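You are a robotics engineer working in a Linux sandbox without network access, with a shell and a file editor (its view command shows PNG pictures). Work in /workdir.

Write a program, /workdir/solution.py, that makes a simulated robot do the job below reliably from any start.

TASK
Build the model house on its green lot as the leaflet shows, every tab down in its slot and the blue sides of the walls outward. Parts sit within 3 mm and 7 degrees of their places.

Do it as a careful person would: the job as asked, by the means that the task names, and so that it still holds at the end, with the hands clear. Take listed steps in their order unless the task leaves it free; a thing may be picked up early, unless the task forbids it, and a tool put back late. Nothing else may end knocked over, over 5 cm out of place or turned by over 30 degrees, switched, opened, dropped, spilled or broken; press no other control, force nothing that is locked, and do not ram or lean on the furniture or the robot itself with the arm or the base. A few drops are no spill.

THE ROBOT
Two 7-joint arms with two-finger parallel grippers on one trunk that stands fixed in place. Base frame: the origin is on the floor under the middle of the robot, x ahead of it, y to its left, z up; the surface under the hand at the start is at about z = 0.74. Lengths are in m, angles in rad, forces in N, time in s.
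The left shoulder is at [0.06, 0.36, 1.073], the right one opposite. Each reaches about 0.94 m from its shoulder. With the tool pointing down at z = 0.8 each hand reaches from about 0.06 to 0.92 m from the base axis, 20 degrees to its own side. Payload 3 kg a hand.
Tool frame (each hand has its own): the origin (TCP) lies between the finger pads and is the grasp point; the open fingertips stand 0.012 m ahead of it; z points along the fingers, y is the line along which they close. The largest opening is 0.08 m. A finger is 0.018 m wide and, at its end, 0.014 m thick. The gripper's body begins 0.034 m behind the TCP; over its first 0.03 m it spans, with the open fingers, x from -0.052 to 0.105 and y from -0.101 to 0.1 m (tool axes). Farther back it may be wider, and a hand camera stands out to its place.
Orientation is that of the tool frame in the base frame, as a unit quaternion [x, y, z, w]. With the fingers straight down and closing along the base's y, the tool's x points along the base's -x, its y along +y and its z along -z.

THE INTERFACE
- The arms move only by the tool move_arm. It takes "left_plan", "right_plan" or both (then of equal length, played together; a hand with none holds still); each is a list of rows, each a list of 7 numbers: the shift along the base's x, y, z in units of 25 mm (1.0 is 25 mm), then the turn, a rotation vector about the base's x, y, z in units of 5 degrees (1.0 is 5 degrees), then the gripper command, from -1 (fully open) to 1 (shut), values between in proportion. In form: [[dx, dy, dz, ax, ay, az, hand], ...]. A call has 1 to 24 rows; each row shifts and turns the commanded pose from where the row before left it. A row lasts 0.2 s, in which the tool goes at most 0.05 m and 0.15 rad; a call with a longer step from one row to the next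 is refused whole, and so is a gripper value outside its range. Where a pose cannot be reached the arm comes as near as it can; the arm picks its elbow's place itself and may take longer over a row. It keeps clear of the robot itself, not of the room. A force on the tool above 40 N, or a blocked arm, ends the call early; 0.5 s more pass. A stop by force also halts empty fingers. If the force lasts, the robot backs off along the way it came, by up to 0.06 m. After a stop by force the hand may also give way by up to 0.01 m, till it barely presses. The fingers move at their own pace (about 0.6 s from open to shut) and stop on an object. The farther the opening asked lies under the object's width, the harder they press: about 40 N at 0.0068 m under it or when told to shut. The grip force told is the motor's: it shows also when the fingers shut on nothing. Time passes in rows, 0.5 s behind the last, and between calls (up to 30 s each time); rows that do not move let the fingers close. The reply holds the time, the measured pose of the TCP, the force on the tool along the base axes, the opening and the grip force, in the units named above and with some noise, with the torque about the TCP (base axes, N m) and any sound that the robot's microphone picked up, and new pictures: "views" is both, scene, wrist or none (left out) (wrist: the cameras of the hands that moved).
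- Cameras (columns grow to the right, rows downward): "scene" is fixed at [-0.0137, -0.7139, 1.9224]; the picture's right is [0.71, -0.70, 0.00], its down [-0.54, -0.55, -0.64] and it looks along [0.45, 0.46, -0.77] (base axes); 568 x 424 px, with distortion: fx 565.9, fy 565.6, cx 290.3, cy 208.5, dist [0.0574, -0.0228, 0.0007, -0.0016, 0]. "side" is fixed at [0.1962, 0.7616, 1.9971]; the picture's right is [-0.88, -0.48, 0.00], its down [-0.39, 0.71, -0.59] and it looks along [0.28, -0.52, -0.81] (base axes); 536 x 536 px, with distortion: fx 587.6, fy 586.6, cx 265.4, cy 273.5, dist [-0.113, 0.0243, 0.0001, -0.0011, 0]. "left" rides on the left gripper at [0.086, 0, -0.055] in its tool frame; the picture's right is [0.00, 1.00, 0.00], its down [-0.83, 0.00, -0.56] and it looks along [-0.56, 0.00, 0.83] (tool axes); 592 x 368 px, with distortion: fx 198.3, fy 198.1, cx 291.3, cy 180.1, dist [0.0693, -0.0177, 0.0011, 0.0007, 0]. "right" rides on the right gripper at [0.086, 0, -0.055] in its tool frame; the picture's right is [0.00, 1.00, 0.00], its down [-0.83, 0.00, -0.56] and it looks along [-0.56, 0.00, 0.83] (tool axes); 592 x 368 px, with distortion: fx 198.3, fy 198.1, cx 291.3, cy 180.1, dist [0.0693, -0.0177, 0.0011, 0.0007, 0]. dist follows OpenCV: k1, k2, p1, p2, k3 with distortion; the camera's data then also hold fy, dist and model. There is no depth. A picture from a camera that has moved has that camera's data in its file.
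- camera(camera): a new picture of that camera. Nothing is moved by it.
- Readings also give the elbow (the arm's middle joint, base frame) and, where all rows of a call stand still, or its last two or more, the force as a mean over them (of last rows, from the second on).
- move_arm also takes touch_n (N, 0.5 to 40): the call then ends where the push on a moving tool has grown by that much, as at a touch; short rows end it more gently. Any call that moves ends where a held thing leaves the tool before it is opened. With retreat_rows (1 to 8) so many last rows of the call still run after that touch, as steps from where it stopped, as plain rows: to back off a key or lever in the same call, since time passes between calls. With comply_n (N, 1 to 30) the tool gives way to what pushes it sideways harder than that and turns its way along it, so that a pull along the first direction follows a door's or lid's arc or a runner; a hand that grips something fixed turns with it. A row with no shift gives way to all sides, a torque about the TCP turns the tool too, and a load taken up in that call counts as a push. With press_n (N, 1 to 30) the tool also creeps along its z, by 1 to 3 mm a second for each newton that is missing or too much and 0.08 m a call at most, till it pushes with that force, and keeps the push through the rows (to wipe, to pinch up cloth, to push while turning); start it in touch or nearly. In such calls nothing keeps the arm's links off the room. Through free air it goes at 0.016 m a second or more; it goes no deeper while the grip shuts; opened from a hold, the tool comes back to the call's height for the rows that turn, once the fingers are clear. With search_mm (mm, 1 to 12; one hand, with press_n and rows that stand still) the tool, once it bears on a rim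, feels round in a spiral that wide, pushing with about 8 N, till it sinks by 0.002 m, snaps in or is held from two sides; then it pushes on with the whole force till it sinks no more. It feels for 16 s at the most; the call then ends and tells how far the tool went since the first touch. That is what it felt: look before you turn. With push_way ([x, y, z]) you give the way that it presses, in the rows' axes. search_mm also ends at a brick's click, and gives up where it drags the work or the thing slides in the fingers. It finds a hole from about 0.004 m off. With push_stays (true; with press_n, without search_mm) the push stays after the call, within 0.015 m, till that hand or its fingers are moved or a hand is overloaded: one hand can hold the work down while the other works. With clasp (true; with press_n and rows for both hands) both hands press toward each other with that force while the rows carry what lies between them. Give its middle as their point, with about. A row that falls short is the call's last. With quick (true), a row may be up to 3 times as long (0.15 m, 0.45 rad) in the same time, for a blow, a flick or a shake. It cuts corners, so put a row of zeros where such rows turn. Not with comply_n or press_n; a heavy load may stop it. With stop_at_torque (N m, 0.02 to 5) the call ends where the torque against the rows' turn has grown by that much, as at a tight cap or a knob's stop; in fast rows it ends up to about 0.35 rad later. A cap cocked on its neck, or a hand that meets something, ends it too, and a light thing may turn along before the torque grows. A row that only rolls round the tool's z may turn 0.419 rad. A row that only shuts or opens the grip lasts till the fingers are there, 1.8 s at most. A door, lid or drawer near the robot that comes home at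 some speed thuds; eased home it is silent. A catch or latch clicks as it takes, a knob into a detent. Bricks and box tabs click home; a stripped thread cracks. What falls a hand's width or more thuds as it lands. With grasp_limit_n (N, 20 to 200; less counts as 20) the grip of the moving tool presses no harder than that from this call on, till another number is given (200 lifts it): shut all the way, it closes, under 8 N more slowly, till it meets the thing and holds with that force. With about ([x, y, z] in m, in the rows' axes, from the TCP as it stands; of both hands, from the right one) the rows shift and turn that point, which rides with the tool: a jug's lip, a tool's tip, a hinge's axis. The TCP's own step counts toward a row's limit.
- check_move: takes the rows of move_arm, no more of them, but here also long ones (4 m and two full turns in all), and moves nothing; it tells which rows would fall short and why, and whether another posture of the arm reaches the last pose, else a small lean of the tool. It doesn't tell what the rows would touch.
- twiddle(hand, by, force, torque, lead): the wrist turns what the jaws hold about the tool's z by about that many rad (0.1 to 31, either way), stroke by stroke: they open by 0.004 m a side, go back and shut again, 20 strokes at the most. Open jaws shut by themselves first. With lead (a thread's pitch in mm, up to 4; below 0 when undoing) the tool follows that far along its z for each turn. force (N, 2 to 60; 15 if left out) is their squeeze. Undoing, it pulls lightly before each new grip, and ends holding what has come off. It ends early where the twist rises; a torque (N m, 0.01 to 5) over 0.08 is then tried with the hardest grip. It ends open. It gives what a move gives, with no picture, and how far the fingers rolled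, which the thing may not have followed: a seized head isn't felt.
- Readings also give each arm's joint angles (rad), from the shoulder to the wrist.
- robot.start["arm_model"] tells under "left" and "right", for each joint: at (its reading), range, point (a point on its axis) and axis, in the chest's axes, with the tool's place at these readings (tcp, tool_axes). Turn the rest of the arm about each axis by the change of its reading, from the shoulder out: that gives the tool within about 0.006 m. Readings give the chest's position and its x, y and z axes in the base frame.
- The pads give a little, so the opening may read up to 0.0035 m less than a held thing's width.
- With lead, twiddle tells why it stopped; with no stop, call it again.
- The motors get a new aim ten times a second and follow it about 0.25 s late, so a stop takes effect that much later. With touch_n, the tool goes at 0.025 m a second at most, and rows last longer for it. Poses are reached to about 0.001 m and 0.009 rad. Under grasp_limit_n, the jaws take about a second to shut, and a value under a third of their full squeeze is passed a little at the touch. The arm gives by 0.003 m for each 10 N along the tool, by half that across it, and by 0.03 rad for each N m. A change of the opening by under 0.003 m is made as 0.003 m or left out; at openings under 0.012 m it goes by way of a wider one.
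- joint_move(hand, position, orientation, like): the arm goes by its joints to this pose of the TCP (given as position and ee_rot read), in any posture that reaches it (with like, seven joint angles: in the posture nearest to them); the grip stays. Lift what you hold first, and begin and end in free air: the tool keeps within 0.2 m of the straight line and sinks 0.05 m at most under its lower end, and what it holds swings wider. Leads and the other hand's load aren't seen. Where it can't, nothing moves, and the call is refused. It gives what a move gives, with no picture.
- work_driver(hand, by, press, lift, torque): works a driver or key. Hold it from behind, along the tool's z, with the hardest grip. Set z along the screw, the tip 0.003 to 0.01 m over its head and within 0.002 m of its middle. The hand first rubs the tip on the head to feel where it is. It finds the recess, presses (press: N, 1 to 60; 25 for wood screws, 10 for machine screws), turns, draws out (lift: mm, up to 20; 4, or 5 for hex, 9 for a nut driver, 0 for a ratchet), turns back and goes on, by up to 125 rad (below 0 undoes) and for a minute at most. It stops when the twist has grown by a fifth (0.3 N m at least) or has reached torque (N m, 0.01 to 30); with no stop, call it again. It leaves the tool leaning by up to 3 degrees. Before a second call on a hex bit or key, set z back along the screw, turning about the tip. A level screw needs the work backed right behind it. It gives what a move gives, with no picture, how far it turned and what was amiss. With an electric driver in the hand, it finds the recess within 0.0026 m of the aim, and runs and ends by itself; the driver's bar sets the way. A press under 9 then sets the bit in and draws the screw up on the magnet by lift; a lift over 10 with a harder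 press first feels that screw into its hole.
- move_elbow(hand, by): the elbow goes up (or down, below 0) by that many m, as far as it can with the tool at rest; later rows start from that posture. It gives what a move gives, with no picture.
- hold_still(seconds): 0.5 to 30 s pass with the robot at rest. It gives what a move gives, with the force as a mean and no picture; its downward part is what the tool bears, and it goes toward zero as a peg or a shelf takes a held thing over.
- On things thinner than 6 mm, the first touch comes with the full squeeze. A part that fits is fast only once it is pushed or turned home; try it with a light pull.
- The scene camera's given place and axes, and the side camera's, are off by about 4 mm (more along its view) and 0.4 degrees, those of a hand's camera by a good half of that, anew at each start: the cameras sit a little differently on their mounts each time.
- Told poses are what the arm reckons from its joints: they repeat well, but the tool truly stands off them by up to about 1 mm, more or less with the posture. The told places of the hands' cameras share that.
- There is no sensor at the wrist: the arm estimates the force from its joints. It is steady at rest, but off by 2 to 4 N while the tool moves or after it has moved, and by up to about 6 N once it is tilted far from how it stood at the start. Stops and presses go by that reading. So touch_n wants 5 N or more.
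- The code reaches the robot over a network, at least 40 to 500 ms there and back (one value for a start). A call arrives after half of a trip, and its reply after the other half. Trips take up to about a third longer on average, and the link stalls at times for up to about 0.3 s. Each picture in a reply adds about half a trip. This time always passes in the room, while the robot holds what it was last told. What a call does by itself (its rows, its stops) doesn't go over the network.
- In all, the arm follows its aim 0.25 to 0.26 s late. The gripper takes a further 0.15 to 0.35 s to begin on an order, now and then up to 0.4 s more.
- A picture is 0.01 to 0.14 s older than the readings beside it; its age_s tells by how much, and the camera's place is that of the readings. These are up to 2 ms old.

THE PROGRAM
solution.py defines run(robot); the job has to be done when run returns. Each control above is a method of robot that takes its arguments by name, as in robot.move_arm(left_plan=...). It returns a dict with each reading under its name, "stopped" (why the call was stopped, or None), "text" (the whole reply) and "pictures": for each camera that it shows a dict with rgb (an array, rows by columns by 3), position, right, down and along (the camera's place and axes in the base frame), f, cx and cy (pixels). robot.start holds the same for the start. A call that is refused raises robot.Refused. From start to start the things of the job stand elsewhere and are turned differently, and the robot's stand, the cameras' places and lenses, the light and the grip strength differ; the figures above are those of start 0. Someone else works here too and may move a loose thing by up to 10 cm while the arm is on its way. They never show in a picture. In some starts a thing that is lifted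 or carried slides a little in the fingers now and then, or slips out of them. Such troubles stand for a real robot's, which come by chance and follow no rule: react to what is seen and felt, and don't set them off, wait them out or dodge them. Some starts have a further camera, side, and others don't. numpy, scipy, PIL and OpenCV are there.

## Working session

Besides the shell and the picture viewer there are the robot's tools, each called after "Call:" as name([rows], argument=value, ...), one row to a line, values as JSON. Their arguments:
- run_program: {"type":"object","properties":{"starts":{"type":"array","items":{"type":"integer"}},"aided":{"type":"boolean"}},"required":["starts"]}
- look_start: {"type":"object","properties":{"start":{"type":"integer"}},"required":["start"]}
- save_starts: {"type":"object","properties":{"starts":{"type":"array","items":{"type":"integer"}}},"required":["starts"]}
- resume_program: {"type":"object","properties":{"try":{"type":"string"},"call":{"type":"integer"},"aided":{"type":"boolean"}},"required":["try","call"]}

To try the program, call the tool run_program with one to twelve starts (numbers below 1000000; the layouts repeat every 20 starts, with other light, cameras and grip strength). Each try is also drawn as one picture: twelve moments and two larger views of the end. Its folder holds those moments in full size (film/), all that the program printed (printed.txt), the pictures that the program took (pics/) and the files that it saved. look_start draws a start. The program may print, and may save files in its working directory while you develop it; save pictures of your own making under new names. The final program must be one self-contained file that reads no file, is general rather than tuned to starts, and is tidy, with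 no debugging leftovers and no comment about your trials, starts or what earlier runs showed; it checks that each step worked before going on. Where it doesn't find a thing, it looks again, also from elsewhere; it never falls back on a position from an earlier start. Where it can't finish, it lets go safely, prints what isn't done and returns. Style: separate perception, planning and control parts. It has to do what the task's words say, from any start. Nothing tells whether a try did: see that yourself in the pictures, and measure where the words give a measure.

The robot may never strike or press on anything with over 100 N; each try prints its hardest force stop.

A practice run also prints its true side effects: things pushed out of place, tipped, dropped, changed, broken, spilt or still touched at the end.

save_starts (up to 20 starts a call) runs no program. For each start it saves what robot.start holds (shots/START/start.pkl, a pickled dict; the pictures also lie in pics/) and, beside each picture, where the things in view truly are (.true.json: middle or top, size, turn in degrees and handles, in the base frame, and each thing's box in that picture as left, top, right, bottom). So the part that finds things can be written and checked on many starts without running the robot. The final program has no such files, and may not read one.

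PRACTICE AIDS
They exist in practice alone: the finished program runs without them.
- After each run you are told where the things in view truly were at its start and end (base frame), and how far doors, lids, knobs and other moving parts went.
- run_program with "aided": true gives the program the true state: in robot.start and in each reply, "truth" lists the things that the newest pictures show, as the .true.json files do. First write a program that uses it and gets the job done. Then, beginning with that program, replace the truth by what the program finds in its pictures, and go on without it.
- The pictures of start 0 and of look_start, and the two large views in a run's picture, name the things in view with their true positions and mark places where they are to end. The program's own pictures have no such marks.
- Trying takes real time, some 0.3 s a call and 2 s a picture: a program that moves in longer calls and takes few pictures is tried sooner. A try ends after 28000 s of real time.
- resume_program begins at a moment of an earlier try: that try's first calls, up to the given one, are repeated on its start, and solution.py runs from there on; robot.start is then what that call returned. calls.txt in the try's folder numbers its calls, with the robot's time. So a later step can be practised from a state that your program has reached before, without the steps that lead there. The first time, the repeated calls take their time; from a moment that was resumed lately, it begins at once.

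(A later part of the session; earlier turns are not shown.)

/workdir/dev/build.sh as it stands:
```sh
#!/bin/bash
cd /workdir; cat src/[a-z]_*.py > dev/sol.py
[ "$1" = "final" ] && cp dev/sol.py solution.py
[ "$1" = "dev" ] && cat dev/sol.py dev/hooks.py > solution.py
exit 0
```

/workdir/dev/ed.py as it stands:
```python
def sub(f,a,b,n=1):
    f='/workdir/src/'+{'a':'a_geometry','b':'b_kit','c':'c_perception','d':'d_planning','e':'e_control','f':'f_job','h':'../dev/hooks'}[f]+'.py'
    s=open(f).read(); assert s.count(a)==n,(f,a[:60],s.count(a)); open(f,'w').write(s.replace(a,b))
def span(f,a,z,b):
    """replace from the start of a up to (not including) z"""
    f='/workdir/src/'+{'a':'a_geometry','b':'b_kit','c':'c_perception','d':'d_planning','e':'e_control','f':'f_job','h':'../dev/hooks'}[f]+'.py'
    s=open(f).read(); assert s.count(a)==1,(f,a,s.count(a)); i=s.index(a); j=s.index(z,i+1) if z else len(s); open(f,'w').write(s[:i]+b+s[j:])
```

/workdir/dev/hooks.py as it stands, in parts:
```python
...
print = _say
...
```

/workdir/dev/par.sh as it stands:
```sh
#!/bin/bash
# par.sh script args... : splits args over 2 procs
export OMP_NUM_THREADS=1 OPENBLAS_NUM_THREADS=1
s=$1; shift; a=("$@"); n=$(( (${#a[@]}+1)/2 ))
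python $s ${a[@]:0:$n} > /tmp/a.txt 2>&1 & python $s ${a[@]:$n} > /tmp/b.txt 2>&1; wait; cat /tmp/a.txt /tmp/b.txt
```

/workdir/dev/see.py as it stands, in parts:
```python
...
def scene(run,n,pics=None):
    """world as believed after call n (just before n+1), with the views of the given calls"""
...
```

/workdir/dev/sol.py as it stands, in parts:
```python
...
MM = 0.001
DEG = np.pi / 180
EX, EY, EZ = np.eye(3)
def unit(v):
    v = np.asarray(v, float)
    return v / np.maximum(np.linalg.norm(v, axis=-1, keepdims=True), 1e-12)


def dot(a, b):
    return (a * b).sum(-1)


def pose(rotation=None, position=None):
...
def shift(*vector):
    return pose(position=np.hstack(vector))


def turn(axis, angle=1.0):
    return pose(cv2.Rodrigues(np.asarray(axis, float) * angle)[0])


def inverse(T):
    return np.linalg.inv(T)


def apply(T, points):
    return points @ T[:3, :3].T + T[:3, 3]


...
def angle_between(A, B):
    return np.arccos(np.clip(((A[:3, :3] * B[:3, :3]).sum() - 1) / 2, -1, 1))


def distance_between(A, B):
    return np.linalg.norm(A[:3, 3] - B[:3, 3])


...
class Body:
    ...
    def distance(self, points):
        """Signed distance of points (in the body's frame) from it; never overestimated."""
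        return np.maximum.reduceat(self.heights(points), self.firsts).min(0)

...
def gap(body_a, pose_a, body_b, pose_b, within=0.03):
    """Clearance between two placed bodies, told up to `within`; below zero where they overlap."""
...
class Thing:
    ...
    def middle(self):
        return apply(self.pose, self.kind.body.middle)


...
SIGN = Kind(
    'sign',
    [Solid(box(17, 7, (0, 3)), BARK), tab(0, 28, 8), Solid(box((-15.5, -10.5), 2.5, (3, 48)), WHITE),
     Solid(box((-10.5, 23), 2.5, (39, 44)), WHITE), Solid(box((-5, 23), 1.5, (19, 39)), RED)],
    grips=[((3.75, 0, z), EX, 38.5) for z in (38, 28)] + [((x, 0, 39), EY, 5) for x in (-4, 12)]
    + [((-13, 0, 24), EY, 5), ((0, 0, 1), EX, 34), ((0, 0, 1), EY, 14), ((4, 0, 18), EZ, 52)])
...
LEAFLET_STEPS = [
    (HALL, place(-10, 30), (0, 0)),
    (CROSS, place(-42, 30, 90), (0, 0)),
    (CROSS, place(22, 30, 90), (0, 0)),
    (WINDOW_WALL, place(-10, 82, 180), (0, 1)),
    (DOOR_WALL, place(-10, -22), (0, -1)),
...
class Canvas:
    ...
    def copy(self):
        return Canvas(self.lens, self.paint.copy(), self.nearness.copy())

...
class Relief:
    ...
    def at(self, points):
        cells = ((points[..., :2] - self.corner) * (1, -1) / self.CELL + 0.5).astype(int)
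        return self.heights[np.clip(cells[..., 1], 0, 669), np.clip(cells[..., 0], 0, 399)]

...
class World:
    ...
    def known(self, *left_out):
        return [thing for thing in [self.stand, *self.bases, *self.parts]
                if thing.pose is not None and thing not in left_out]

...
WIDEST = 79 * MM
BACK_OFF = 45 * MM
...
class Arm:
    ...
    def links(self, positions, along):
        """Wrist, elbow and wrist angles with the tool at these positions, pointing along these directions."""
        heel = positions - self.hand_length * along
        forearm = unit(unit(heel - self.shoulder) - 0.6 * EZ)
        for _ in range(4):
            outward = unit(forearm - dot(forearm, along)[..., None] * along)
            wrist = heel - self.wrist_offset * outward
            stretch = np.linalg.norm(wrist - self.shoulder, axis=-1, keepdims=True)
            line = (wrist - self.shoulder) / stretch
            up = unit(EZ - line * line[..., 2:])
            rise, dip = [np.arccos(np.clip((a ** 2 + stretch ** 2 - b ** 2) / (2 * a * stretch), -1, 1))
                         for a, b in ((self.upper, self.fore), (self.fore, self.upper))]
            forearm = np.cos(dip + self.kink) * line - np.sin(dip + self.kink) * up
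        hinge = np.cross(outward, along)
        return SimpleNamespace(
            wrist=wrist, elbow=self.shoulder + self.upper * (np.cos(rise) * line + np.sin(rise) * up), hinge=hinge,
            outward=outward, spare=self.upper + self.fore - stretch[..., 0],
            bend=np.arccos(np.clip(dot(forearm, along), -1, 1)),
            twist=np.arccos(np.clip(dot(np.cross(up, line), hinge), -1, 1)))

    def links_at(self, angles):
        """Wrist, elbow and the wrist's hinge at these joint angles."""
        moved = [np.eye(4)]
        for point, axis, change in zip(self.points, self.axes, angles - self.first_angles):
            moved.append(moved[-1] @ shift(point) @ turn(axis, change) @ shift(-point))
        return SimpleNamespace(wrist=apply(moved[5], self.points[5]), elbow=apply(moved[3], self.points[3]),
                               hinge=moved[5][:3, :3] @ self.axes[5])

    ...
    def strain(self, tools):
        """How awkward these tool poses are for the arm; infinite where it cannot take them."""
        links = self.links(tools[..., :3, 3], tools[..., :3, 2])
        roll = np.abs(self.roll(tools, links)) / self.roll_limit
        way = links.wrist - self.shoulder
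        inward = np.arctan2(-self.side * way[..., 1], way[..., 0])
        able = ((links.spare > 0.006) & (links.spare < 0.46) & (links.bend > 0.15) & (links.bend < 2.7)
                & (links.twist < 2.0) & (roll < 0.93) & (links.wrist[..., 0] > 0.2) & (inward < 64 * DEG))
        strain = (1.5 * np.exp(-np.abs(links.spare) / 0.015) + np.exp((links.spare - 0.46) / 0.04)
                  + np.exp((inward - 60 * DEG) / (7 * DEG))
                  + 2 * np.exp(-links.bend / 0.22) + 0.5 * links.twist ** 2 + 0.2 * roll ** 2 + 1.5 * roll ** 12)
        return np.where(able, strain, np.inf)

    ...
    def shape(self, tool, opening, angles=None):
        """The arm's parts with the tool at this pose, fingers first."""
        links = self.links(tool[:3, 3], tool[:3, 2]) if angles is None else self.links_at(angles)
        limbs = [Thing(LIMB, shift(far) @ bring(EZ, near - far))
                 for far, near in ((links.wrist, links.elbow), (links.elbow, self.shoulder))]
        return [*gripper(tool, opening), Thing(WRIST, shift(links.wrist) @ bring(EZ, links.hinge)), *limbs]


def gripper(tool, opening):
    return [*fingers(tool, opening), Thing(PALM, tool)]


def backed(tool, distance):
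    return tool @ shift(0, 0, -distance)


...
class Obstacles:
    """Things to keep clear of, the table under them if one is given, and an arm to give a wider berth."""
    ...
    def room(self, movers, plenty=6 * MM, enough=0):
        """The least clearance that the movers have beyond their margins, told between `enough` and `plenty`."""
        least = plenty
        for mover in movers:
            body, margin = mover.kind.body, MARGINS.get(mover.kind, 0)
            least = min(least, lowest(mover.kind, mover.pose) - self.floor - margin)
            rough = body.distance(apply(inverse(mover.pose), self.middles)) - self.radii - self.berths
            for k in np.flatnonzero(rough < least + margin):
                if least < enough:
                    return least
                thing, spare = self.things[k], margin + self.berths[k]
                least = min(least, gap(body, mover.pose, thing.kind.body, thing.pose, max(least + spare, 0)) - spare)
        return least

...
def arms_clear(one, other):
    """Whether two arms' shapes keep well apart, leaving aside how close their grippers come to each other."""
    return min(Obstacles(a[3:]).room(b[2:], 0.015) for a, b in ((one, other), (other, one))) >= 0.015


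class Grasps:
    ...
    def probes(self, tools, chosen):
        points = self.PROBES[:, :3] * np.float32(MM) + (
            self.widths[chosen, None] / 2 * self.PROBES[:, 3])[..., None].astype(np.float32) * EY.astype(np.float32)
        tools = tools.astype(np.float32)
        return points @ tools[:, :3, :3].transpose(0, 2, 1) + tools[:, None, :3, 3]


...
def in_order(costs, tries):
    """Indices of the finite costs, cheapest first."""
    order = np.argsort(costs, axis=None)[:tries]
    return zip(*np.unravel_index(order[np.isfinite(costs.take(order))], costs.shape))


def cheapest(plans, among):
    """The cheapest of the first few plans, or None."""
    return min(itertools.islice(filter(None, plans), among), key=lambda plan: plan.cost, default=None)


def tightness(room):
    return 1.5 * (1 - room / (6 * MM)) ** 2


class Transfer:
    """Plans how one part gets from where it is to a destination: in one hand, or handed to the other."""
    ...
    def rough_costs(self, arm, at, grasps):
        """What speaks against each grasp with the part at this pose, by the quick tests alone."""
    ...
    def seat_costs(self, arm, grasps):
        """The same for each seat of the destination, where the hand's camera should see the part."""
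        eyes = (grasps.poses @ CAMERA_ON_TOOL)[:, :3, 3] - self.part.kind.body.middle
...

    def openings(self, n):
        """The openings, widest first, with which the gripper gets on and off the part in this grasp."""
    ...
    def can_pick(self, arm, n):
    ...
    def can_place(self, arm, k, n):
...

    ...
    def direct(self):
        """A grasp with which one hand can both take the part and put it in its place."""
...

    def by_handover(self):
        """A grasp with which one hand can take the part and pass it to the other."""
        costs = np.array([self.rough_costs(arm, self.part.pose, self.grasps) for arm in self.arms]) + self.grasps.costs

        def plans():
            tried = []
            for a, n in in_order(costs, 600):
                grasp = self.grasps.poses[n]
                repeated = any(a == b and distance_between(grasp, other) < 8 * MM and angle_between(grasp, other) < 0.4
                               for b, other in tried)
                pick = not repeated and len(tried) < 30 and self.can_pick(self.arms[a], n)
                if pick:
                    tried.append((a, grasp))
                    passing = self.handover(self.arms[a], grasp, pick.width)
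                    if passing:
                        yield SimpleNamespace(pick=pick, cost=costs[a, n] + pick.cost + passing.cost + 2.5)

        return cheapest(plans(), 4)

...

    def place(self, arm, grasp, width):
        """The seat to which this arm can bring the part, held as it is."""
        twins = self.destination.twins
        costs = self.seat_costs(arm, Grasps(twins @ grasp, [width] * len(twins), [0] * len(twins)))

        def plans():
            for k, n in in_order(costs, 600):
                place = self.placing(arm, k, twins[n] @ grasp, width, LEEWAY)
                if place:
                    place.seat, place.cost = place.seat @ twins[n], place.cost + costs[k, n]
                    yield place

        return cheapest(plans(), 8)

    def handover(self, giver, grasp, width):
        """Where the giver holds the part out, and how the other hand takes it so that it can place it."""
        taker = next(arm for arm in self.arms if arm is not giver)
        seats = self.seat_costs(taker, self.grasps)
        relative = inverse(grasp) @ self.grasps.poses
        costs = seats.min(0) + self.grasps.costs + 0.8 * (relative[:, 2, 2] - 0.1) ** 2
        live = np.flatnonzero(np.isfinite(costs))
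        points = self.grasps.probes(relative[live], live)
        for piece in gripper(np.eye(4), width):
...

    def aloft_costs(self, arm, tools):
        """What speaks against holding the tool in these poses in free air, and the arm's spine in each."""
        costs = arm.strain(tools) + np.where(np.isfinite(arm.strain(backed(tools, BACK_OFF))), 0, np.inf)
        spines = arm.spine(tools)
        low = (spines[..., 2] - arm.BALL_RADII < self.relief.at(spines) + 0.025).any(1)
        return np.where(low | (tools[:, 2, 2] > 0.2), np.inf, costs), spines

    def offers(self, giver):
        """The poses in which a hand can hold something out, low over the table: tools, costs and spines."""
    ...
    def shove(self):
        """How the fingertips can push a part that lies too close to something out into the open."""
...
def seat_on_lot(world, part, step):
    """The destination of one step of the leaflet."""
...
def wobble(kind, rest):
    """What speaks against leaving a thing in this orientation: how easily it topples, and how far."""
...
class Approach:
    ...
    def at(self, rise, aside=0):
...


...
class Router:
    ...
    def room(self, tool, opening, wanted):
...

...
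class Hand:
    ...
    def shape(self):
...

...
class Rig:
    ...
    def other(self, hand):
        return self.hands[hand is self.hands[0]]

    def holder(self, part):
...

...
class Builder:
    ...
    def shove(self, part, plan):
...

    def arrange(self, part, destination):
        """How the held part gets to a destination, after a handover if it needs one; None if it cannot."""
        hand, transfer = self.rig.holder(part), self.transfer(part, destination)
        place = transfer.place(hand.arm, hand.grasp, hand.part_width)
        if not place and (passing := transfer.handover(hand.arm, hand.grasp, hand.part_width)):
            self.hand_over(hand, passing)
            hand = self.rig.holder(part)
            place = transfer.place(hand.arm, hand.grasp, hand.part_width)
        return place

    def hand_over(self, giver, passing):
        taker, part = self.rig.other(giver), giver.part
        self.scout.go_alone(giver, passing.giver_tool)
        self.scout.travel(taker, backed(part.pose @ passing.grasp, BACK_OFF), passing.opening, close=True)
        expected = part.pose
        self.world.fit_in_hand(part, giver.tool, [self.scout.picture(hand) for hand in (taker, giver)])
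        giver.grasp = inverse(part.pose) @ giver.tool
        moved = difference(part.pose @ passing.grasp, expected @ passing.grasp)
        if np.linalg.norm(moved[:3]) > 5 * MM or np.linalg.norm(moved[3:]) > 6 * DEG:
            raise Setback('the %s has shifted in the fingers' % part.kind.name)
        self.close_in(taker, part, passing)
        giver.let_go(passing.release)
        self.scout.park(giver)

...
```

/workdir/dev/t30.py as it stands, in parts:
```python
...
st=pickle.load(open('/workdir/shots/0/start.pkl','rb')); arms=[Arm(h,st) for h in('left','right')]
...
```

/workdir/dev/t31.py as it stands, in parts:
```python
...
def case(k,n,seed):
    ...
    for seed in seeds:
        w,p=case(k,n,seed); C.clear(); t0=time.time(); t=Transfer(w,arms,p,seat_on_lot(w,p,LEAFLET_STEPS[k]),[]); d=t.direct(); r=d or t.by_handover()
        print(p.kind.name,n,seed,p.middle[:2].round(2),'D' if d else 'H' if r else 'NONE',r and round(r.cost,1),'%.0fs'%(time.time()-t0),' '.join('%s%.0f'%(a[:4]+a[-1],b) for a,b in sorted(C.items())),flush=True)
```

```bash
cd /workdir/dev; ./build.sh; cat t30.py; cat > t33.py <<'E'
from t31 import *
def meeting(self, giver, taker, relative, load, opening):
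    tools, costs, spines = self.offers(giver)
    takers_costs, takers_spines = self.aloft_costs(taker, tools @ relative)
    apart = np.linalg.norm(spines[:, 3:, None] - takers_spines[:, None, 4:], axis=3).min((1, 2))
    n0=np.isfinite(takers_costs).sum()
    costs = np.where(apart > 0.17, costs + takers_costs, np.inf); R=Counter()
    for k, in in_order(costs,60):
        tool, taking = tools[k], tools[k] @ relative; starts = backed(tool, BACK_OFF), backed(taking, BACK_OFF)
        if self.scene.room([*giver.shape(tool, opening), *taker.shape(taking, opening)], 0.02) < 0.02: R['scene']+=1; continue
        for a,b in((tool, taking), (starts[0], taking), (tool, starts[1])):
            A,B=giver.shape(a,opening),taker.shape(b,opening)
            if not arms_clear(A,B):
                d,i,j=min((gap(A[i].kind.body,A[i].pose,B[j].kind.body,B[j].pose),i,j) for i in range(2,6) for j in range(2,6) if i+j>4); R['arms%d%d'%(i,j)]+=1; break
        else: R['ok']+=1
    print(giver.name,(relative[:3,3]*1e3).round(),relative[:3,2].round(1),relative[:3,0].round(1),len(tools),n0,np.isfinite(costs).sum(),dict(R)); N.append(1)
    if len(N)%14==0: raise StopIteration
N=[]; Transfer.meeting=meeting
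for k,n,seed in((1,3,2),(5,3,3)):
    w,p=case(k,n,seed); t=Transfer(w,arms,p,seat_on_lot(w,p,LEAFLET_STEPS[k]),[])
    try: t.by_handover()
    except RuntimeError: pass
E
python t33.py
```

```text
"""can dropped parts be recovered? part lying in each rest at random spots; house built up to that step"""
from data import *
import time
st=pickle.load(open('/workdir/shots/0/start.pkl','rb')); arms=[Arm(h,st) for h in('left','right')]
def world(lay,k):
    P,T=pickle.load(open(f'/workdir/dev/world{lay}.pkl','rb')); w=World(); vars(w.table).update(T)
    for t,p in zip([w.stand,*w.bases,*w.parts],P): t.pose=p
    for p,s in list(zip(w.parts,LEAFLET_STEPS))[:k]: p.pose=w.lot.pose@s[1]
    return w
if __name__=='__main__':
  for k in map(int,sys.argv[1:]):
    rng=np.random.default_rng(k); out=[]
    for n,rest in enumerate(LEAFLET_STEPS[k][0].rests):
      if wobble(LEAFLET_STEPS[k][0],rest)>1: continue
      for lay in rng.integers(12,size=2):
        w=world(lay,k); p=w.parts[k]; T=turn(EZ,rng.uniform(0,7))@rest; T[:3,3]=[.42,rng.uniform(-.4,.4),w.table.height-lowest(p.kind,T)]; p.pose=T; t0=time.time()
        t=Transfer(w,arms,p,seat_on_lot(w,p,LEAFLET_STEPS[k]),[]); r='D' if t.direct() else 'H' if t.by_handover() else None
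        if not r:
            s=staging_ground(t); r='S' if s and Transfer(w,arms,p,s,[]).pick() else 'NONE(%d)'%sum(bool(t.can_pick(arms[0],n)) for n, in in_order(t.rough_costs(arms[0],T,t.grasps),100))
        out.append('%d:%s/%.0f'%(n,r,time.time()-t0))
    print(k,p.kind.name,[(-r[2,:3]).round(1).tolist() for r in p.kind.rests],' '.join(out),flush=True)
right [ 38. -24.  11.] [-0.3  1.  -0. ] [-1.  -0.3 -0. ] 10299 1955 1341 {'scene': 50, 'arms34': 5, 'arms23': 5}
right [ 39. -28.  11.] [-0.3  1.  -0. ] [-1.  -0.3 -0. ] 10299 1936 1335 {'scene': 51, 'arms34': 5, 'arms23': 4}
right [ 47. -24.  11.] [-0.3  1.  -0. ] [-1.  -0.3 -0. ] 10299 1928 1328 {'scene': 49, 'arms34': 6, 'arms23': 5}
right [ 38. -24.  11.] [-0.3  1.  -0. ] [1.  0.3 0. ] 10299 1689 1152 {'scene': 41, 'arms42': 6, 'arms34': 5, 'arms23': 6, 'arms43': 2}
right [ 38. -24.  11.] [-0.5  0.9 -0. ] [-0.9 -0.5 -0. ] 10299 1998 1350 {'arms34': 5, 'scene': 47, 'arms23': 8}
right [ 48. -28.  11.] [-0.3  1.  -0. ] [-1.  -0.3 -0. ] 10299 1902 1310 {'scene': 49, 'arms34': 6, 'arms23': 5}
right [ 39. -28.  11.] [-0.3  1.  -0. ] [1.  0.3 0. ] 10299 1663 1134 {'scene': 39, 'arms42': 7, 'arms34': 5, 'arms23': 7, 'arms43': 2}
right [ 40. -32.  11.] [-0.3  1.  -0. ] [-1.  -0.3 -0. ] 10299 1916 1330 {'scene': 51, 'arms34': 5, 'arms23': 4}
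right [ 40. -27.  11.] [-0.5  0.9 -0. ] [-0.9 -0.5 -0. ] 10299 1971 1349 {'arms34': 4, 'scene': 46, 'arms23': 7, 'arms42': 1, 'arms24': 1, 'arms43': 1}
right [ 57. -24.  11.] [-0.  1.  0.] [-1. -0. -0.] 10299 1927 1335 {'scene': 52, 'arms34': 3, 'arms23': 3, 'arms24': 1, 'arms42': 1}
right [ 57. -24.  11.] [-0.  1.  0.] [1. 0. 0.] 10299 1640 1117 {'scene': 42, 'arms42': 8, 'arms34': 3, 'arms23': 4, 'arms43': 3}
right [ 57. -24.  11.] [-0.3  1.  -0. ] [-1.  -0.3 -0. ] 10299 1881 1295 {'scene': 47, 'arms34': 7, 'arms23': 6}
right [-38.  24.  11.] [ 0.3 -1.  -0. ] [ 1.   0.3 -0. ] 10299 2235 1629 {'scene': 54, 'arms23': 6}
right [-39.  28.  11.] [ 0.3 -1.  -0. ] [ 1.   0.3 -0. ] 10299 2208 1619 {'scene': 54, 'arms23': 6}
left [50. 44. 11.] [ 0. -1.  0.] [-1.  0.  0.] 10544 1920 1399 {'scene': 48, 'arms34': 6, 'arms23': 4, 'arms44': 1, 'arms43': 1}
left [50. 48. 11.] [ 0. -1.  0.] [-1.  0.  0.] 10544 1892 1391 {'scene': 47, 'arms34': 5, 'arms23': 5, 'arms44': 1, 'arms43': 1, 'arms24': 1}
left [64. 37. 11.] [ 0. -1.  0.] [-1.  0.  0.] 10544 1893 1357 {'scene': 41, 'arms34': 8, 'arms24': 2, 'arms43': 3, 'arms44': 1, 'arms23': 5}
left [64. 41. 11.] [ 0. -1.  0.] [-1.  0.  0.] 10544 1876 1357 {'scene': 41, 'arms34': 9, 'arms24': 2, 'arms44': 1, 'arms43': 1, 'arms23': 6}
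left [50. 44. 11.] [-0.3 -1.   0. ] [-1.   0.3  0. ] 10544 1876 1357 {'scene': 43, 'arms34': 4, 'arms23': 9, 'arms42': 2, 'arms24': 1, 'arms43': 1}
left [36. 37. 11.] [-0.3 -1.   0. ] [-1.   0.3  0. ] 10544 1982 1409 {'scene': 46, 'arms42': 1, 'arms23': 6, 'arms24': 2, 'arms34': 3, 'arms43': 2}
left [50. 52. 11.] [ 0. -1.  0.] [-1.  0.  0.] 10544 1871 1386 {'scene': 47, 'arms34': 6, 'arms23': 6, 'arms43': 1}
left [51. 48. 11.] [-0.3 -1.   0. ] [-1.   0.3  0. ] 10544 1837 1340 {'scene': 41, 'arms34': 4, 'arms23': 11, 'arms42': 2, 'arms24': 1, 'arms43': 1}
left [37. 41. 11.] [-0.3 -1.   0. ] [-1.   0.3  0. ] 10544 1949 1397 {'scene': 44, 'arms23': 7, 'arms42': 1, 'arms34': 4, 'arms24': 2, 'arms43': 2}
left [64. 45. 11.] [ 0. -1.  0.] [-1.  0.  0.] 10544 1869 1368 {'scene': 43, 'arms34': 7, 'arms23': 7, 'arms24': 2, 'arms43': 1}
left [80. 29. 11.] [ 0. -1.  0.] [-1.  0.  0.] 10544 1908 1346 {'scene': 40, 'arms42': 3, 'arms23': 5, 'arms34': 7, 'arms24': 2, 'arms43': 3}
left [80. 29. 11.] [ 0.3 -1.  -0. ] [-1.  -0.3  0. ] 10544 1936 1306 {'scene': 48, 'arms34': 4, 'arms43': 3, 'arms44': 1, 'arms24': 2, 'arms23': 2}
left [-50. -44.  11.] [-0.  1.  0.] [1. 0. 0.] 10544 2289 1728 {'scene': 35, 'arms23': 21, 'arms43': 1, 'arms34': 3}
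left [-50. -48.  11.] [-0.  1.  0.] [1. 0. 0.] 10544 2253 1718 {'scene': 35, 'arms23': 22, 'arms43': 1, 'arms34': 2}
```

```bash
cd /workdir/dev; python -c "
for m in (0.0008,0.0025,0.01):
    for l in (0.02,0.015,0.001,0.006): print(m,l,(l+m)-m<l)
"; grep -n "room(" ../src/*.py | cut -c1-190; grep -n "class Relief" -A42 ../src/c_perception.py
```

```text
0.0008 0.02 False
0.0008 0.015 True
0.0008 0.001 False
0.0008 0.006 False
0.0025 0.02 False
0.0025 0.015 True
0.0025 0.001 False
0.0025 0.006 False
0.01 0.02 True
0.01 0.015 False
0.01 0.001 True
0.01 0.006 False
../src/d_planning.py:147:    def room(self, movers, plenty=6 * MM, enough=0):
../src/d_planning.py:174:    return min(Obstacles(a[3:]).room(b[2:], 0.015) for a, b in ((one, other), (other, one))) >= 0.015
../src/d_planning.py:287:        if Obstacles([Thing(FINGER, finger.pose) for finger in fingers(grasp, width + 1.5 * MM)]).room(
../src/d_planning.py:291:                if all(self.itself.room(gripper(backed(grasp, back), opening), 1 * MM) >= 0
../src/d_planning.py:294:    def way_room(self, arm, tool, opening, aside, leeway=0):
../src/d_planning.py:300:            least = min(least, self.scenes[arm].room(arm.shape(at, opening), enough=-leeway))
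../src/d_planning.py:309:            room = self.way_room(arm, tool, opening, 0.03 * EZ)
../src/d_planning.py:321:        room = self.way_room(arm, seat @ grasp, opening, self.destination.side + 0.03 * EZ, leeway)
../src/d_planning.py:397:                    room = min(holding.room(gripper(backed(relative[n], back), opening), 8 * MM)
../src/d_planning.py:436:            if self.scene.room(movers, 0.02, 0.02) >= 0.02 and all(
../src/d_planning.py:445:        least = min(others.room([Thing(part.kind, shift(2 * MM * EZ) @ part.pose)]), 0) - 0.5 * MM
../src/d_planning.py:454:                        others.room([Thing(part.kind, shift(2 * MM * EZ) @ at)]) >= least for at in slid):
../src/d_planning.py:471:                rooms = [self.way_room(arm, shift(share * length * way) @ tool, 0, 0.03 * EZ) for share in (0, 0.5, 1)]
../src/d_planning.py:472:                if None not in rooms and Obstacles([self.part]).room(gripper(tool, 0)) >= 0:
../src/d_planning.py:545:        self.height = next((height for height in heights if scene.room(
../src/d_planning.py:580:            room = min(scene.room(arms[a].shape(backed(tools[k], back), 0)) for back in (-8 * MM, 0.02))
../src/d_planning.py:599:        self.slacks = [min(self.room(end, opening, -1), 0) - 2 * MM for end, opening in zip(self.ends, openings)]
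../src/d_planning.py:601:    def room(self, tool, opening, wanted):
../src/d_planning.py:603:        return self.scene.room(self.arm.shape(tool, opening) + load, max(wanted, 0) + 1 * MM, wanted)
../src/d_planning.py:606:        return all(self.room(tool, opening, wanted) >= wanted for tool in tools)
../src/d_planning.py:710:            if scene.room(arm.shape(tools[k], WIDEST), room + 1 * MM, room) >= room:
../src/f_job.py:299:            self.make_room(transfer)
../src/f_job.py:303:    def make_room(self, transfer):
394:class Relief:
395-    """The height of the known things over the table, seen from straight above."""
396-    CELL, ABOVE = 3 * MM, 60.0
397-
398-    def __init__(self, things, table):
399-        self.table, self.corner = table, np.array([0.1, 1.0])
400-        camera = shift(self.corner, table.height + self.ABOVE) @ turn(EX, np.pi)
401-        canvas = Canvas((self.ABOVE / self.CELL, np.zeros(2)), np.zeros((670, 400), np.uint8),
402-                        np.full((670, 400), 1 / self.ABOVE))
403-        self.heights = camera[2, 3] - 1 / canvas.draw(things, camera).nearness
404-
405-    def at(self, points):
406-        cells = ((points[..., :2] - self.corner) * (1, -1) / self.CELL + 0.5).astype(int)
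407-        return self.heights[np.clip(cells[..., 1], 0, 669), np.clip(cells[..., 0], 0, 399)]
408-
409-    def rest(self, kind, poses):
410-        """The poses lowered or raised until they touch."""
411-        points = kind.body.wire[::len(kind.body.wire) // 100 + 1] @ poses[:, :3, :3].transpose(0, 2, 1)
412-        points += poses[:, None, :3, 3]
413-        poses = poses.copy()
414-        poses[:, 2, 3] += (self.at(points) - points[..., 2]).max(1)
415-        return poses
416-
417-
418-def lowest(kind, poses):
419-    return (poses[..., 2, :3] @ kind.body.corners.T).min(-1) + poses[..., 2, 3]
420-
421-
422-def unexplained_spots(kind, views, table, count, near=None):
423-    """The places (x, y) that show most of this kind's colours where no known thing accounts for them."""
424-    cell = 6 * MM
425-    low, high = table.low, table.high
426-    if near is not None:
427-        low, high = np.maximum(low, near[0][:2] - near[1]), np.minimum(high, near[0][:2] + near[1])
428-    if (high - low < 2 * cell).any():
429-        return []
430-    grid = table.grid(low, high, cell)
431-    paints = np.flatnonzero(np.bincount(kind.skin.paint) > 0.15 * len(kind.skin.paint))
432-    strength = np.zeros(grid.shape[:2], np.float32)
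433-    for height in (6, 20, 35, 55, 75, 100):
434-        total, seen = 0, 1
435-        for view in views:
436-            local = apply(inverse(view.camera).astype(np.float32), grid + np.float32(height * MM) * EZ)
```

```bash
cd /workdir/dev; python - <<'E'
from ed import *
sub('d',"""                least = min(least, gap(body, mover.pose, thing.kind.body, thing.pose, max(least + spare, 0)) - spare)""",
"""                within = max(least + spare, 0) + 0.1 * MM
                least = min(least, gap(body, mover.pose, thing.kind.body, thing.pose, within) - spare)""")
sub('d',"max(wanted, 0) + 1 * MM, wanted)","max(wanted, 0), wanted)")
sub('d',"WIDEST), room + 1 * MM, room) >= room","WIDEST), room, room) >= room")
E
./build.sh; ./par.sh t31.py 1:3:0:2 4:4:0:1:4 5:3:0:3 5:6:4 14:3:4 13:1:1:3 13:4:1:3 0:3:1:2
```

```text
cross wall 3 0 [0.37 0.34] H 10.3 1s can_+2 can_-18 can_t0 hand+2 handt0 meet+6 meett0 open+17 opent0 plac+3 plact0
cross wall 3 2 [0.46 0.17] H 8.4 1s can_+4 can_-7 can_t0 hand+4 handt1 meet+12 meett1 open+16 opent0 plac+6 plact0
door wall 4 0 [0.37 0.34] H 10.0 1s can_+4 can_-23 can_t0 hand+4 handt1 meet+12 meett1 open+28 opent0 plac+6 plact0
door wall 4 1 [0.43 0.43] H 9.6 1s can_+4 can_-17 can_t0 hand+4 handt1 meet+12 meett1 open+24 opent0 plac+3 plact0
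door wall 4 4 [ 0.4 -0. ] H 9.1 1s can_+4 can_-6 can_t0 hand+4 handt1 meet+12 meett1 open+45 opent0 plac+12 plac-18 plact0
gable 3 0 [0.36 0.33] H 10.1 1s can_+2 can_-4 can_t0 hand+2 handt1 meet+6 meett0 open+9 opent0 plac+3 plact0
gable 3 3 [0.59 0.48] H 8.6 1s can_+4 can_-4 can_t0 hand+4 handt1 meet+12 meett1 open+10 open-2 opent0 plac+4 plact0
gable 6 4 [0.37 0.29] H 9.8 0s can_+1 can_-7 can_t0 hand+1 handt0 meet+3 meett0 open+7 open-4 opent0 plac+3 plact0
fence 3 4 [ 0.41 -0.  ] H 11.4 1s can_+4 can_t0 hand+4 handt1 meet+12 meett1 open+31 opent0 plac+12 plac-51 plact0
sign 1 1 [0.44 0.43] NONE None 0s can_+8 can_-10 can_t0 hand-8 handt0 open+18 opent0
sign 1 3 [0.6  0.47] NONE None 0s can_+5 can_-7 can_t0 hand-5 handt0 open+12 opent0
sign 4 1 [0.42 0.47] NONE None 0s can_+8 can_-9 can_t0 hand-8 handt0 open+17 opent0
sign 4 3 [0.57 0.19] H 5.7 1s can_+14 can_-7 can_t0 hand+2 hand-12 handt0 meet+4 meett0 open+38 opent0 plac+4 plact0
hall wall 3 1 [0.43 0.43] H 9.7 1s can_+4 can_-13 can_t0 hand+4 handt1 meet+12 meett1 open+21 opent0 plac+4 plact0
hall wall 3 2 [0.4  0.34] H 9.7 1s can_+4 can_-12 can_t0 hand+4 handt1 meet+12 meett1 open+29 opent0 plac+9 plact0
```

```bash
cd /workdir/dev; cat > t34.py <<'E'
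from t31 import *
f=Transfer.handover
def g(self,giver,grasp,width):
    r=f(self,giver,grasp,width)
    taker = next(arm for arm in self.arms if arm is not giver)
    seats = self.seat_costs(taker, self.grasps)
    print('  ',giver.name,(grasp[:3,3]*1e3).round(),grasp[:3,2].round(1),grasp[:3,1].round(1),round(width*1e3),np.isfinite(seats.min(0)).sum(),r and (round(r.cost,1),(r.grasp[:3,3]*1e3).round()))
    return r
Transfer.handover=g
print([(-r[2,:3]).round(2).tolist() for r in SIGN.rests],[round(wobble(SIGN,r),1) for r in SIGN.rests])
for a in sys.argv[1:]:
    k,n,seed=map(int,a.split(':'))
    w,p=case(k,n,seed); t=Transfer(w,arms,p,seat_on_lot(w,p,LEAFLET_STEPS[k]),[]); print(p.middle.round(2),w.lot.middle.round(2)); t.by_handover()
E
python t34.py 13:1:1 13:4:3
```

```text
[[-0.0, -0.0, -1.0], [0.0, -1.0, 0.1], [0.95, -0.0, -0.3], [-1.0, -0.0, 0.03], [-0.0, 1.0, 0.1], [0.12, -0.0, 0.99]] [np.float64(0.5), np.float64(0.0), np.float64(0.2), np.float64(0.0), np.float64(0.0), np.float64(0.8)]
[0.44 0.43 0.74] [0.68 0.02 0.75]
   left [0. 8. 1.] [ 0. -1.  0.] [1. 0. 0.] 34 0 None
   left [0. 9. 6.] [ 0.  -0.9 -0.5] [1. 0. 0.] 34 0 None
   left [ 4. 11. 28.] [ 0. -1.  0.] [1. 0. 0.] 38 0 None
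   left [ 4. 11. 38.] [ 0. -1.  0.] [1. 0. 0.] 38 0 None
   left [ 0.  8. -1.] [ 0.  -1.   0.3] [-1.  0.  0.] 34 0 None
   left [ 0.  9. -4.] [ 0.  -0.9  0.5] [1. 0. 0.] 34 0 None
   left [ 4. 10. 25.] [ 0.  -1.   0.3] [-1.  0.  0.] 38 0 None
   left [ 4. 10. 35.] [ 0.  -1.   0.3] [-1.  0.  0.] 38 0 None
[0.57 0.19 0.75] [ 0.66 -0.01  0.75]
   left [ 0. -8. -1.] [-0.   1.   0.3] [1. 0. 0.] 34 0 None
   left [ 0. -8. -1.] [0.  1.  0.3] [-1.  0. -0.] 34 0 None
   right [ 0. -8.  1.] [ 0.  1. -0.] [1. 0. 0.] 34 69 (np.float64(4.6), array([ 4.,  3., 48.]))
   right [ 0. -8.  1.] [ 0.  1. -0.] [-1. -0. -0.] 34 69 (np.float64(1.3), array([ 4.,  0., 38.]))
   left [  4. -10.  25.] [-0.   1.   0.3] [1. 0. 0.] 38 0 None
   left [  4. -10.  25.] [0.  1.  0.3] [-1.  0. -0.] 38 0 None
   right [  4. -11.  28.] [ 0.  1. -0.] [1. 0. 0.] 38 69 None
   right [  4. -11.  28.] [ 0.  1. -0.] [-1. -0. -0.] 38 69 None
   left [  4. -10.  35.] [-0.   1.   0.3] [1. 0. 0.] 38 0 None
   left [  4. -10.  35.] [0.  1.  0.3] [-1.  0. -0.] 38 0 None
   right [  4. -11.  38.] [ 0.  1. -0.] [1. 0. 0.] 38 69 None
   right [  4. -11.  38.] [ 0.  1. -0.] [-1. -0. -0.] 38 69 None
   left [  0. -10.   4.] [ 0.   1.  -0.3] [-1. -0. -0.] 34 0 None
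   right [ 0. -9.  6.] [ 0.   0.9 -0.5] [-1. -0. -0.] 34 69 None
```

```bash
cd /workdir/dev; python - <<'E'
from ed import *
span('d','    def by_handover(self):','    def place(self, arm, grasp, width):','''    def by_handover(self, relay=False):
        """A grasp with which one hand can take the part and pass it to the other."""
        costs = np.array([self.rough_costs(arm, self.part.pose, self.grasps) for arm in self.arms]) + self.grasps.costs

        def plans():
            tried = [[], []]
            for a, n in in_order(costs, 600):
                grasp = self.grasps.poses[n]
                pick = is_novel(grasp, tried[a], 6 if relay else 16) and self.can_pick(self.arms[a], n)
                if pick:
                    tried[a].append(grasp)
                    passing = self.handover(self.arms[a], grasp, pick.width, relay)
                    if passing:
                        yield SimpleNamespace(pick=pick, cost=costs[a, n] + pick.cost + passing.cost + 2.5)

        return cheapest(plans(), 2 if relay else 4)

    def pick(self):
        plans = [self.direct()]
        if not plans[0] or plans[0].cost > 7:
            plans.append(self.by_handover())
        plan = cheapest(plans, 2) or self.by_handover(relay=True)
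        return plan and plan.pick

''')
span('d','    def handover(self, giver, grasp, width):','    def aloft_costs','''    def handover(self, giver, grasp, width, relay=False):
        """Where the giver holds the part out, and how the other hand takes it: to place it, or in a relay to pass it back."""
        taker = next(arm for arm in self.arms if arm is not giver)
        seats = self.seat_costs(taker, self.grasps)
        relative = inverse(grasp) @ self.grasps.poses
        costs = (0 if relay else seats.min(0)) + self.grasps.costs + 0.8 * (relative[:, 2, 2] - 0.1) ** 2
        live = np.flatnonzero(np.isfinite(costs))
        points = self.grasps.probes(relative[live], live)
        for piece in gripper(np.eye(4), width):
            distances = piece.kind.body.distance(apply(inverse(piece.pose), points.reshape(-1, 3)))
            costs[live[(distances.reshape(points.shape[:2]) < 3 * MM).any(1)]] = np.inf
        release = min(width + 9 * MM, WIDEST)
        holding = Obstacles(gripper(np.eye(4), width) + gripper(np.eye(4), release)[:2]
                            + gripper(shift(0, 0, -0.02), release) + gripper(shift(0, 0, -BACK_OFF), release))

        def onward(n):
            if relay:
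                return self.handover(taker, self.grasps.poses[n], self.grasps.widths[n])
            return cheapest((self.can_place(taker, k, n) for k, in in_order(seats[:, n], 6)), 1)

        def plans():
            tried = []
            for n, in in_order(costs, 400 if relay else 150):
                for opening in self.openings(n)[:1] if is_novel(self.grasps.poses[n], tried, 16) else ():
                    room = min(holding.room(gripper(backed(relative[n], back), opening), 8 * MM)
                               for back in (0, 0.02, BACK_OFF)) - 2 * MM
                    sequel = room >= 0 and onward(n)
                    if sequel or relay and room >= 0:
                        tried.append(self.grasps.poses[n])
                    meeting = sequel and self.meeting(giver, taker, relative[n], inverse(grasp), max(opening, release))
                    if meeting:
                        yield SimpleNamespace(
                            giver_tool=meeting.tool, grasp=self.grasps.poses[n], width=self.grasps.widths[n],
                            opening=opening, release=release,
                            cost=costs[n] + tightness(room) + sequel.cost + meeting.cost)

        return cheapest(plans(), 2 if relay else 4)

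''')
sub('d','''def tightness(room):''','''def is_novel(grasp, tried, limit):
    """Whether there is room for one more try, and this grasp is unlike the earlier ones."""
    return len(tried) < limit and not any(
        distance_between(grasp, other) < 6 * MM and angle_between(grasp, other) < 0.4 for other in tried)


def tightness(room):''')
span('f','    def arrange(self, part, destination):','    def hand_over(','''    def arrange(self, part, destination):
        """How the held part gets to a destination, after the handovers that it needs; None if it cannot."""
        transfer = self.transfer(part, destination)
        for relays in ((False, True), (False,), ()):
            hand = self.rig.holder(part)
            hold = hand.arm, hand.grasp, hand.part_width
            place = transfer.place(*hold)
            passing = not place and cheapest((transfer.handover(*hold, relay) for relay in relays), 1)
            if not passing:
                return place
            self.hand_over(hand, passing)

''')
E
sed -i "s/r=d or t.by_handover()/h=d or t.by_handover(); r=h or t.by_handover(True)/; s/'H' if r else/'H' if h else 'R' if r else/" t31.py
./build.sh; ./par.sh t31.py 1:3:0:2 4:4:0:1 5:3:0:3 14:3:4:5:6 13:1:1:3:4:5 13:4:1:3:6 13:2:1:2 13:3:1:2 7:1:1:2 7:2:1:2 7:3:1:2 8:1:1:2 8:2:3:4 9:1:1:2 9:2:3:4 10:1:1:2 | cut -c1-60
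```

```text
cross wall 3 0 [0.37 0.34] H 10.3 1s can_+2 can_-18 can_t0 h
cross wall 3 2 [0.46 0.17] H 8.4 1s can_+4 can_-7 can_t0 han
door wall 4 0 [0.37 0.34] H 10.2 1s can_+4 can_-23 can_t0 ha
door wall 4 1 [0.43 0.43] H 9.8 1s can_+4 can_-17 can_t0 han
gable 3 0 [0.36 0.33] H 10.1 1s can_+2 can_-4 can_t0 hand+2 
gable 3 3 [0.59 0.48] H 8.6 1s can_+4 can_-4 can_t0 hand+4 h
fence 3 4 [ 0.41 -0.  ] H 11.5 2s can_+4 can_t0 hand+4 handt
fence 3 5 [0.4  0.49] NONE None 0s 
fence 3 6 [0.45 0.34] H 12.8 1s can_+4 can_t0 hand+4 handt1 
sign 1 1 [0.44 0.43] R 11.7 2s can_+8 can_-10 can_t0 hand+6 
sign 1 3 [0.6  0.47] R 10.3 2s can_+5 can_-7 can_t0 hand+6 h
sign 1 4 [0.48 0.31] H 6.5 2s can_+12 can_-6 can_t0 hand+4 h
sign 1 5 [0.4  0.48] H 7.0 1s can_+7 can_-10 can_t0 hand+3 h
sign 4 1 [0.42 0.47] R 13.4 2s can_+8 can_-9 can_t0 hand+6 h
sign 4 3 [0.57 0.19] H 5.7 1s can_+14 can_-7 can_t0 hand+2 h
sign 4 6 [ 0.48 -0.14] H 7.0 1s can_+12 can_-7 can_t0 hand+1
sign 2 1 [0.44 0.46] R 7.3 2s can_+16 can_-2 can_t0 hand+6 h
sign 2 2 [0.49 0.16] D 5.1 0s can_+26 can_-5 can_t0 open+31 
sign 3 1 [0.41 0.44] R 8.7 2s can_+16 can_-7 can_t0 hand+6 h
sign 3 2 [0.45 0.15] H 8.2 1s can_+6 can_-46 can_t0 hand+4 h
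porch 1 1 [0.41 0.44] H 6.7 2s can_+10 can_-2 can_t0 hand+4 
porch 1 2 [0.45 0.15] H 5.9 2s can_+19 can_-5 can_t0 hand+4 
porch 2 1 [0.43 0.43] D 3.8 0s can_+9 can_-3 can_t0 open+8 o
porch 2 2 [0.46 0.17] H 7.0 1s can_+4 can_t0 hand+4 handt1 m
porch 3 1 [0.43 0.45] H 9.2 2s can_+4 can_t0 hand+4 handt1 m
porch 3 2 [0.47 0.16] H 7.7 1s can_+4 can_t0 hand+4 handt1 m
chimney 1 1 [0.44 0.4 ] D 4.8 0s can_+34 can_-14 can_t0 open
chimney 1 2 [0.47 0.13] D 6.4 0s can_+4 can_-2 can_t0 open+6
chimney 2 3 [0.59 0.42] H 6.7 1s can_+8 can_-4 can_t0 hand+4
chimney 2 4 [0.48 0.26] D 8.4 0s can_+8 can_-6 can_t0 open+1
roof 1 1 [0.43 0.45] H 11.6 1s can_+4 can_-33 can_t0 hand+4 
roof 1 2 [0.4  0.25] H 11.4 1s can_+4 can_-40 can_t0 hand+4 
roof 2 3 [0.41 0.41] D 5.5 0s can_+24 can_-39 can_t0 open+20
roof 2 4 [0.43 0.07] D 5.5 0s can_+8 can_-42 can_t0 open+17 
cherry tree 1 1 [0.42 0.42] D 3.4 0s can_+9 can_-4 can_t0 op
cherry tree 1 2 [0.45 0.16] D 3.4 0s can_+6 can_-14 can_t0 o
```

```bash
cd /workdir/dev; cat > t35.py <<'E'
from t31 import *
w,p=case(14,3,5); t=Transfer(w,arms,p,seat_on_lot(w,p,LEAFLET_STEPS[14]),[])
for o in w.known(p):
    g=gap(p.kind.body,p.pose,o.kind.body,o.pose,.2)
    if g<.15: print(o.kind.name,round(g,3))
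print(t.shove())
E
python t35.py; ./par.sh fake.py 3:0.3:1 6:0.3:2 | cut -c1-200
```

```text
rack 0.102
None
== 3:0.3:1
setback: the gable slipped out of the fingers
setback: the cypress slipped out of the fingers
the house is built
calls 512 sim 931 cpu 131
truly unseated []
== 6:0.3:2
setback: the cross wall slipped out of the fingers
setback: the door wall slipped out of the fingers
setback: the door wall slipped out of the fingers
the house is built
calls 555 sim 1040 cpu 129
truly unseated []
```

```bash
cd /workdir/dev; cat >> t35.py <<'E'
print(p.pose.round(3), w.table.height)
tools=p.pose@t.grasps.poses
for a in arms:
    ok=tools[:,2,2]<-.4; s=np.isfinite(a.strain(tools))&ok; live=np.flatnonzero(s); pts=t.grasps.probes(tools[live],live); d=(pts[...,2]-t.relief.at(pts)).min(1)
    print(ok.sum(),s.sum(),np.sort(d)[::-1][:5])
print(t.relief.at(p.middle))
E
python t35.py
```

```text
rack 0.102
None
[[ 0.95 -0.    0.31  0.4 ]
 [ 0.31  0.   -0.95  0.5 ]
 [ 0.    1.    0.    0.74]
 [ 0.    0.    0.    1.  ]] 0.740461276538466
468 206 [-0. -0. -0. -0. -0.]
468 0 []
0.7404612765384684
```

```bash
cd /workdir/dev; cat >> t35.py <<'E'
a=arms[0]; ok=tools[:,2,2]<-.4; s=np.isfinite(a.strain(tools))&ok; live=np.flatnonzero(s); pts=t.grasps.probes(tools[live],live); d=(pts[...,2]-t.relief.at(pts))
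k=d.min(1).argmax(); print(d[k].min()*1e3, t.grasps.PROBES[d[k].argmin()], pts[k,d[k].argmin()]*1e3, t.relief.at(pts[k,d[k].argmin()])*1e3, p.pose[2,3]*1e3,w.table.low,w.table.high)
print(np.isfinite(t.rough_costs(a,p.pose,t.grasps)).sum())
E
python t35.py | tail -2
```

```text
-0.9884700847635486 [ 9. -3. 12. -1.] [400.14 512.24 739.47] 740.4612765384684 742.961276538466 [ 0.28 -0.69] [1.1  0.59]
0
```

```bash
cd /workdir/dev; cat > t36.py <<'E'
from t31 import *
np.set_printoptions(precision=3,suppress=True,linewidth=200)
m=st['arm_model']['left']
for k in m: print(k,np.array(m[k]).round(3).tolist())
a=arms[0]
for r in (.24,.28,.32,.36,.4,.44):
    T=shift(.06+r,.36,.753)@turn(EY,np.pi); L=a.links(T[:3,3],T[:3,2]); print(r,'bend',L.bend.round(2),'twist',L.twist.round(2),'spare',L.spare.round(2),a.strain(T))
E
python t36.py; grep -n "^class\|^def\|    def" fake.py
```

```text
at [0.101, 0.085, -0.004, 2.161, 0.001, 0.896, 0.096]
range [[-2.862, 2.862], [-1.728, 1.728], [-2.862, 2.862], [0.105, 3.037], [-2.862, 2.862], [-0.576, 3.124], [-3.648, 2.077]]
point [[0.06, 0.36, 0.0], [0.06, 0.36, 0.0], [0.087, 0.357, 0.315], [0.168, 0.349, 0.308], [0.518, 0.315, 0.132], [0.518, 0.315, 0.132], [0.606, 0.307, 0.025]]
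axis [[0.0, 0.0, -1.0], [0.101, 0.995, 0.0], [-0.084, 0.008, -0.996], [0.097, 0.995, 0.0], [-0.777, 0.076, 0.625], [0.096, 0.995, -0.0], [0.0, 0.0, 1.0]]
7:class Fake:
9:    def __init__(s,lay,rate,seed):
15:    def read(s,stopped=None):
19:    def warn(s,*a):
21:    def fall(s,p,spread):
28:    def grip(s,h,o):
44:    def move_arm(s,touch_n=None,press_n=None,**k):
66:    def camera(s,camera):Traceback (most recent call last):
  File "/workdir/dev/t36.py", line 4, in <module>
    for k in m: print(k,np.array(m[k]).round(3).tolist())
                        ~~~~~~~~~~~~~~~~~~~~^^^
numpy._core._exceptions._UFuncOutputCastingError: Cannot cast ufunc 'multiply' output from dtype('float64') to dtype('bool') with casting rule 'same_kind'
```

```bash
cd /workdir/dev; python - <<'E'
from ed import *
sub('d','''        for _ in range(4):
            outward = unit(forearm - dot(forearm, along)[..., None] * along)
''','''        untwisted = np.cross(unit(np.cross(heel - self.shoulder, EZ)), along)
        for _ in range(4):
            aslant = forearm - dot(forearm, along)[..., None] * along
            overbent = (dot(aslant, untwisted) < 0) & (dot(forearm, along) > 0.85)
            outward = unit(np.where(overbent[..., None], -aslant, aslant) + 0.03 * untwisted)
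''')
sub('d','''bend=np.arccos(np.clip(dot(forearm, along), -1, 1)),''','''bend=np.arctan2(dot(forearm, outward), dot(forearm, along)),''')
sub('d','''        able = ((links.spare > 0.006) & (links.spare < 0.46) & (links.bend > 0.15) & (links.bend < 2.7)
                & (links.twist < 2.0) & (roll < 0.93) & (links.wrist[..., 0] > 0.2) & (inward < 64 * DEG))''',
'''        able = ((links.spare > 0.006) & (links.spare < 0.46) & (links.bend > -0.45) & (links.bend < 2.7)
                & (links.twist < np.where(links.bend > 0.15, 2.0, 0.5)) & (roll < 0.93)
                & (links.wrist[..., 0] > 0.2) & (inward < 64 * DEG))''')
sub('d','2 * np.exp(-links.bend / 0.22)','2 * np.exp(-np.maximum(links.bend, 0) / 0.22)')
E
./build.sh; sed -i '/for k in m:/d' t36.py; python t36.py; ./par.sh t31.py 14:3:5:7:8:9 1:3:5:7:8:9 | cut -c1-60
```

```text
0.24 bend -0.26 twist 0.0 spare 0.53 inf
0.28 bend -0.15 twist 0.0 spare 0.5 inf
0.32 bend -0.07 twist 0.0 spare 0.46 inf
0.36 bend 0.01 twist 0.0 spare 0.42 2.305167882855168
0.4 bend 0.09 twist 0.0 spare 0.39 1.50250881147469
0.44 bend 0.17 twist 0.0 spare 0.35 1.022388209173457
fence 3 5 [0.4  0.49] H 12.5 2s can_+4 can_t0 hand+4 handt1 
fence 3 7 [ 0.48 -0.24] H 11.5 2s can_+4 can_t0 hand+4 handt
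fence 3 8 [ 0.42 -0.01] H 11.6 2s can_+4 can_t0 hand+4 handt
fence 3 9 [0.58 0.28] H 11.4 1s can_+4 can_t0 hand+4 handt1 
cross wall 3 5 [0.4  0.48] H 9.7 2s can_+4 can_-12 can_t0 ha
cross wall 3 7 [ 0.37 -0.46] NONE None 0s can_-31 can_t0 ope
cross wall 3 8 [ 0.43 -0.  ] H 8.5 2s can_+4 can_-9 can_t0 h
cross wall 3 9 [ 0.39 -0.08] H 8.5 2s can_+4 can_-13 can_t0 
```

```bash
cd /workdir/dev; cat >> t36.py <<'E'
for q in (2.6,2.8,2.9,3.0,3.037):
    an=a.first_angles.copy(); an[3]=q; L=a.links_at(an); print(q, a.upper+a.fore-np.linalg.norm(L.wrist-a.shoulder))
print(a.links(np.array([.34,.36,.753]),-EZ))
E
python t36.py | tail -7
```

```text
0.44 bend 0.17 twist 0.0 spare 0.35 1.022388209173457
2.6 0.3670517309896897
2.8 0.43000082735282247
2.9 0.4622775510335993
3.0 0.49485874571512845
3.037 0.506943545527178
namespace(wrist=array([0.252, 0.36 , 0.96 ]), elbow=array([0.23 , 0.36 , 1.352]), hinge=array([-0.,  1.,  0.]), outward=array([ 1.,  0., -0.]), spare=np.float64(0.49668255471258704), bend=np.float64(-0.15434703904043487), twist=np.float64(1.4901161193847656e-08))
```

```bash
cd /workdir/dev; python - <<'E'
from ed import *
sub('d','(links.spare < 0.46)','(links.spare < 0.485)')
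E
./build.sh dev; ./par.sh fake.py 0:0.3:5 9:0.3:6 | cut -c1-200
```

```text
== 0:0.3:5
setback: the porch slipped out of the fingers
setback: the roof slipped out of the fingers
setback: the cypress slipped out of the fingers
the house is built
calls 560 sim 1061 cpu 141
truly unseated []
== 9:0.3:6
setback: the hall wall slipped out of the fingers
setback: the cross wall slipped out of the fingers
setback: the gable slipped out of the fingers
setback: the sign has to be taken anew
the house is built
calls 585 sim 1104 cpu 146
truly unseated []
```

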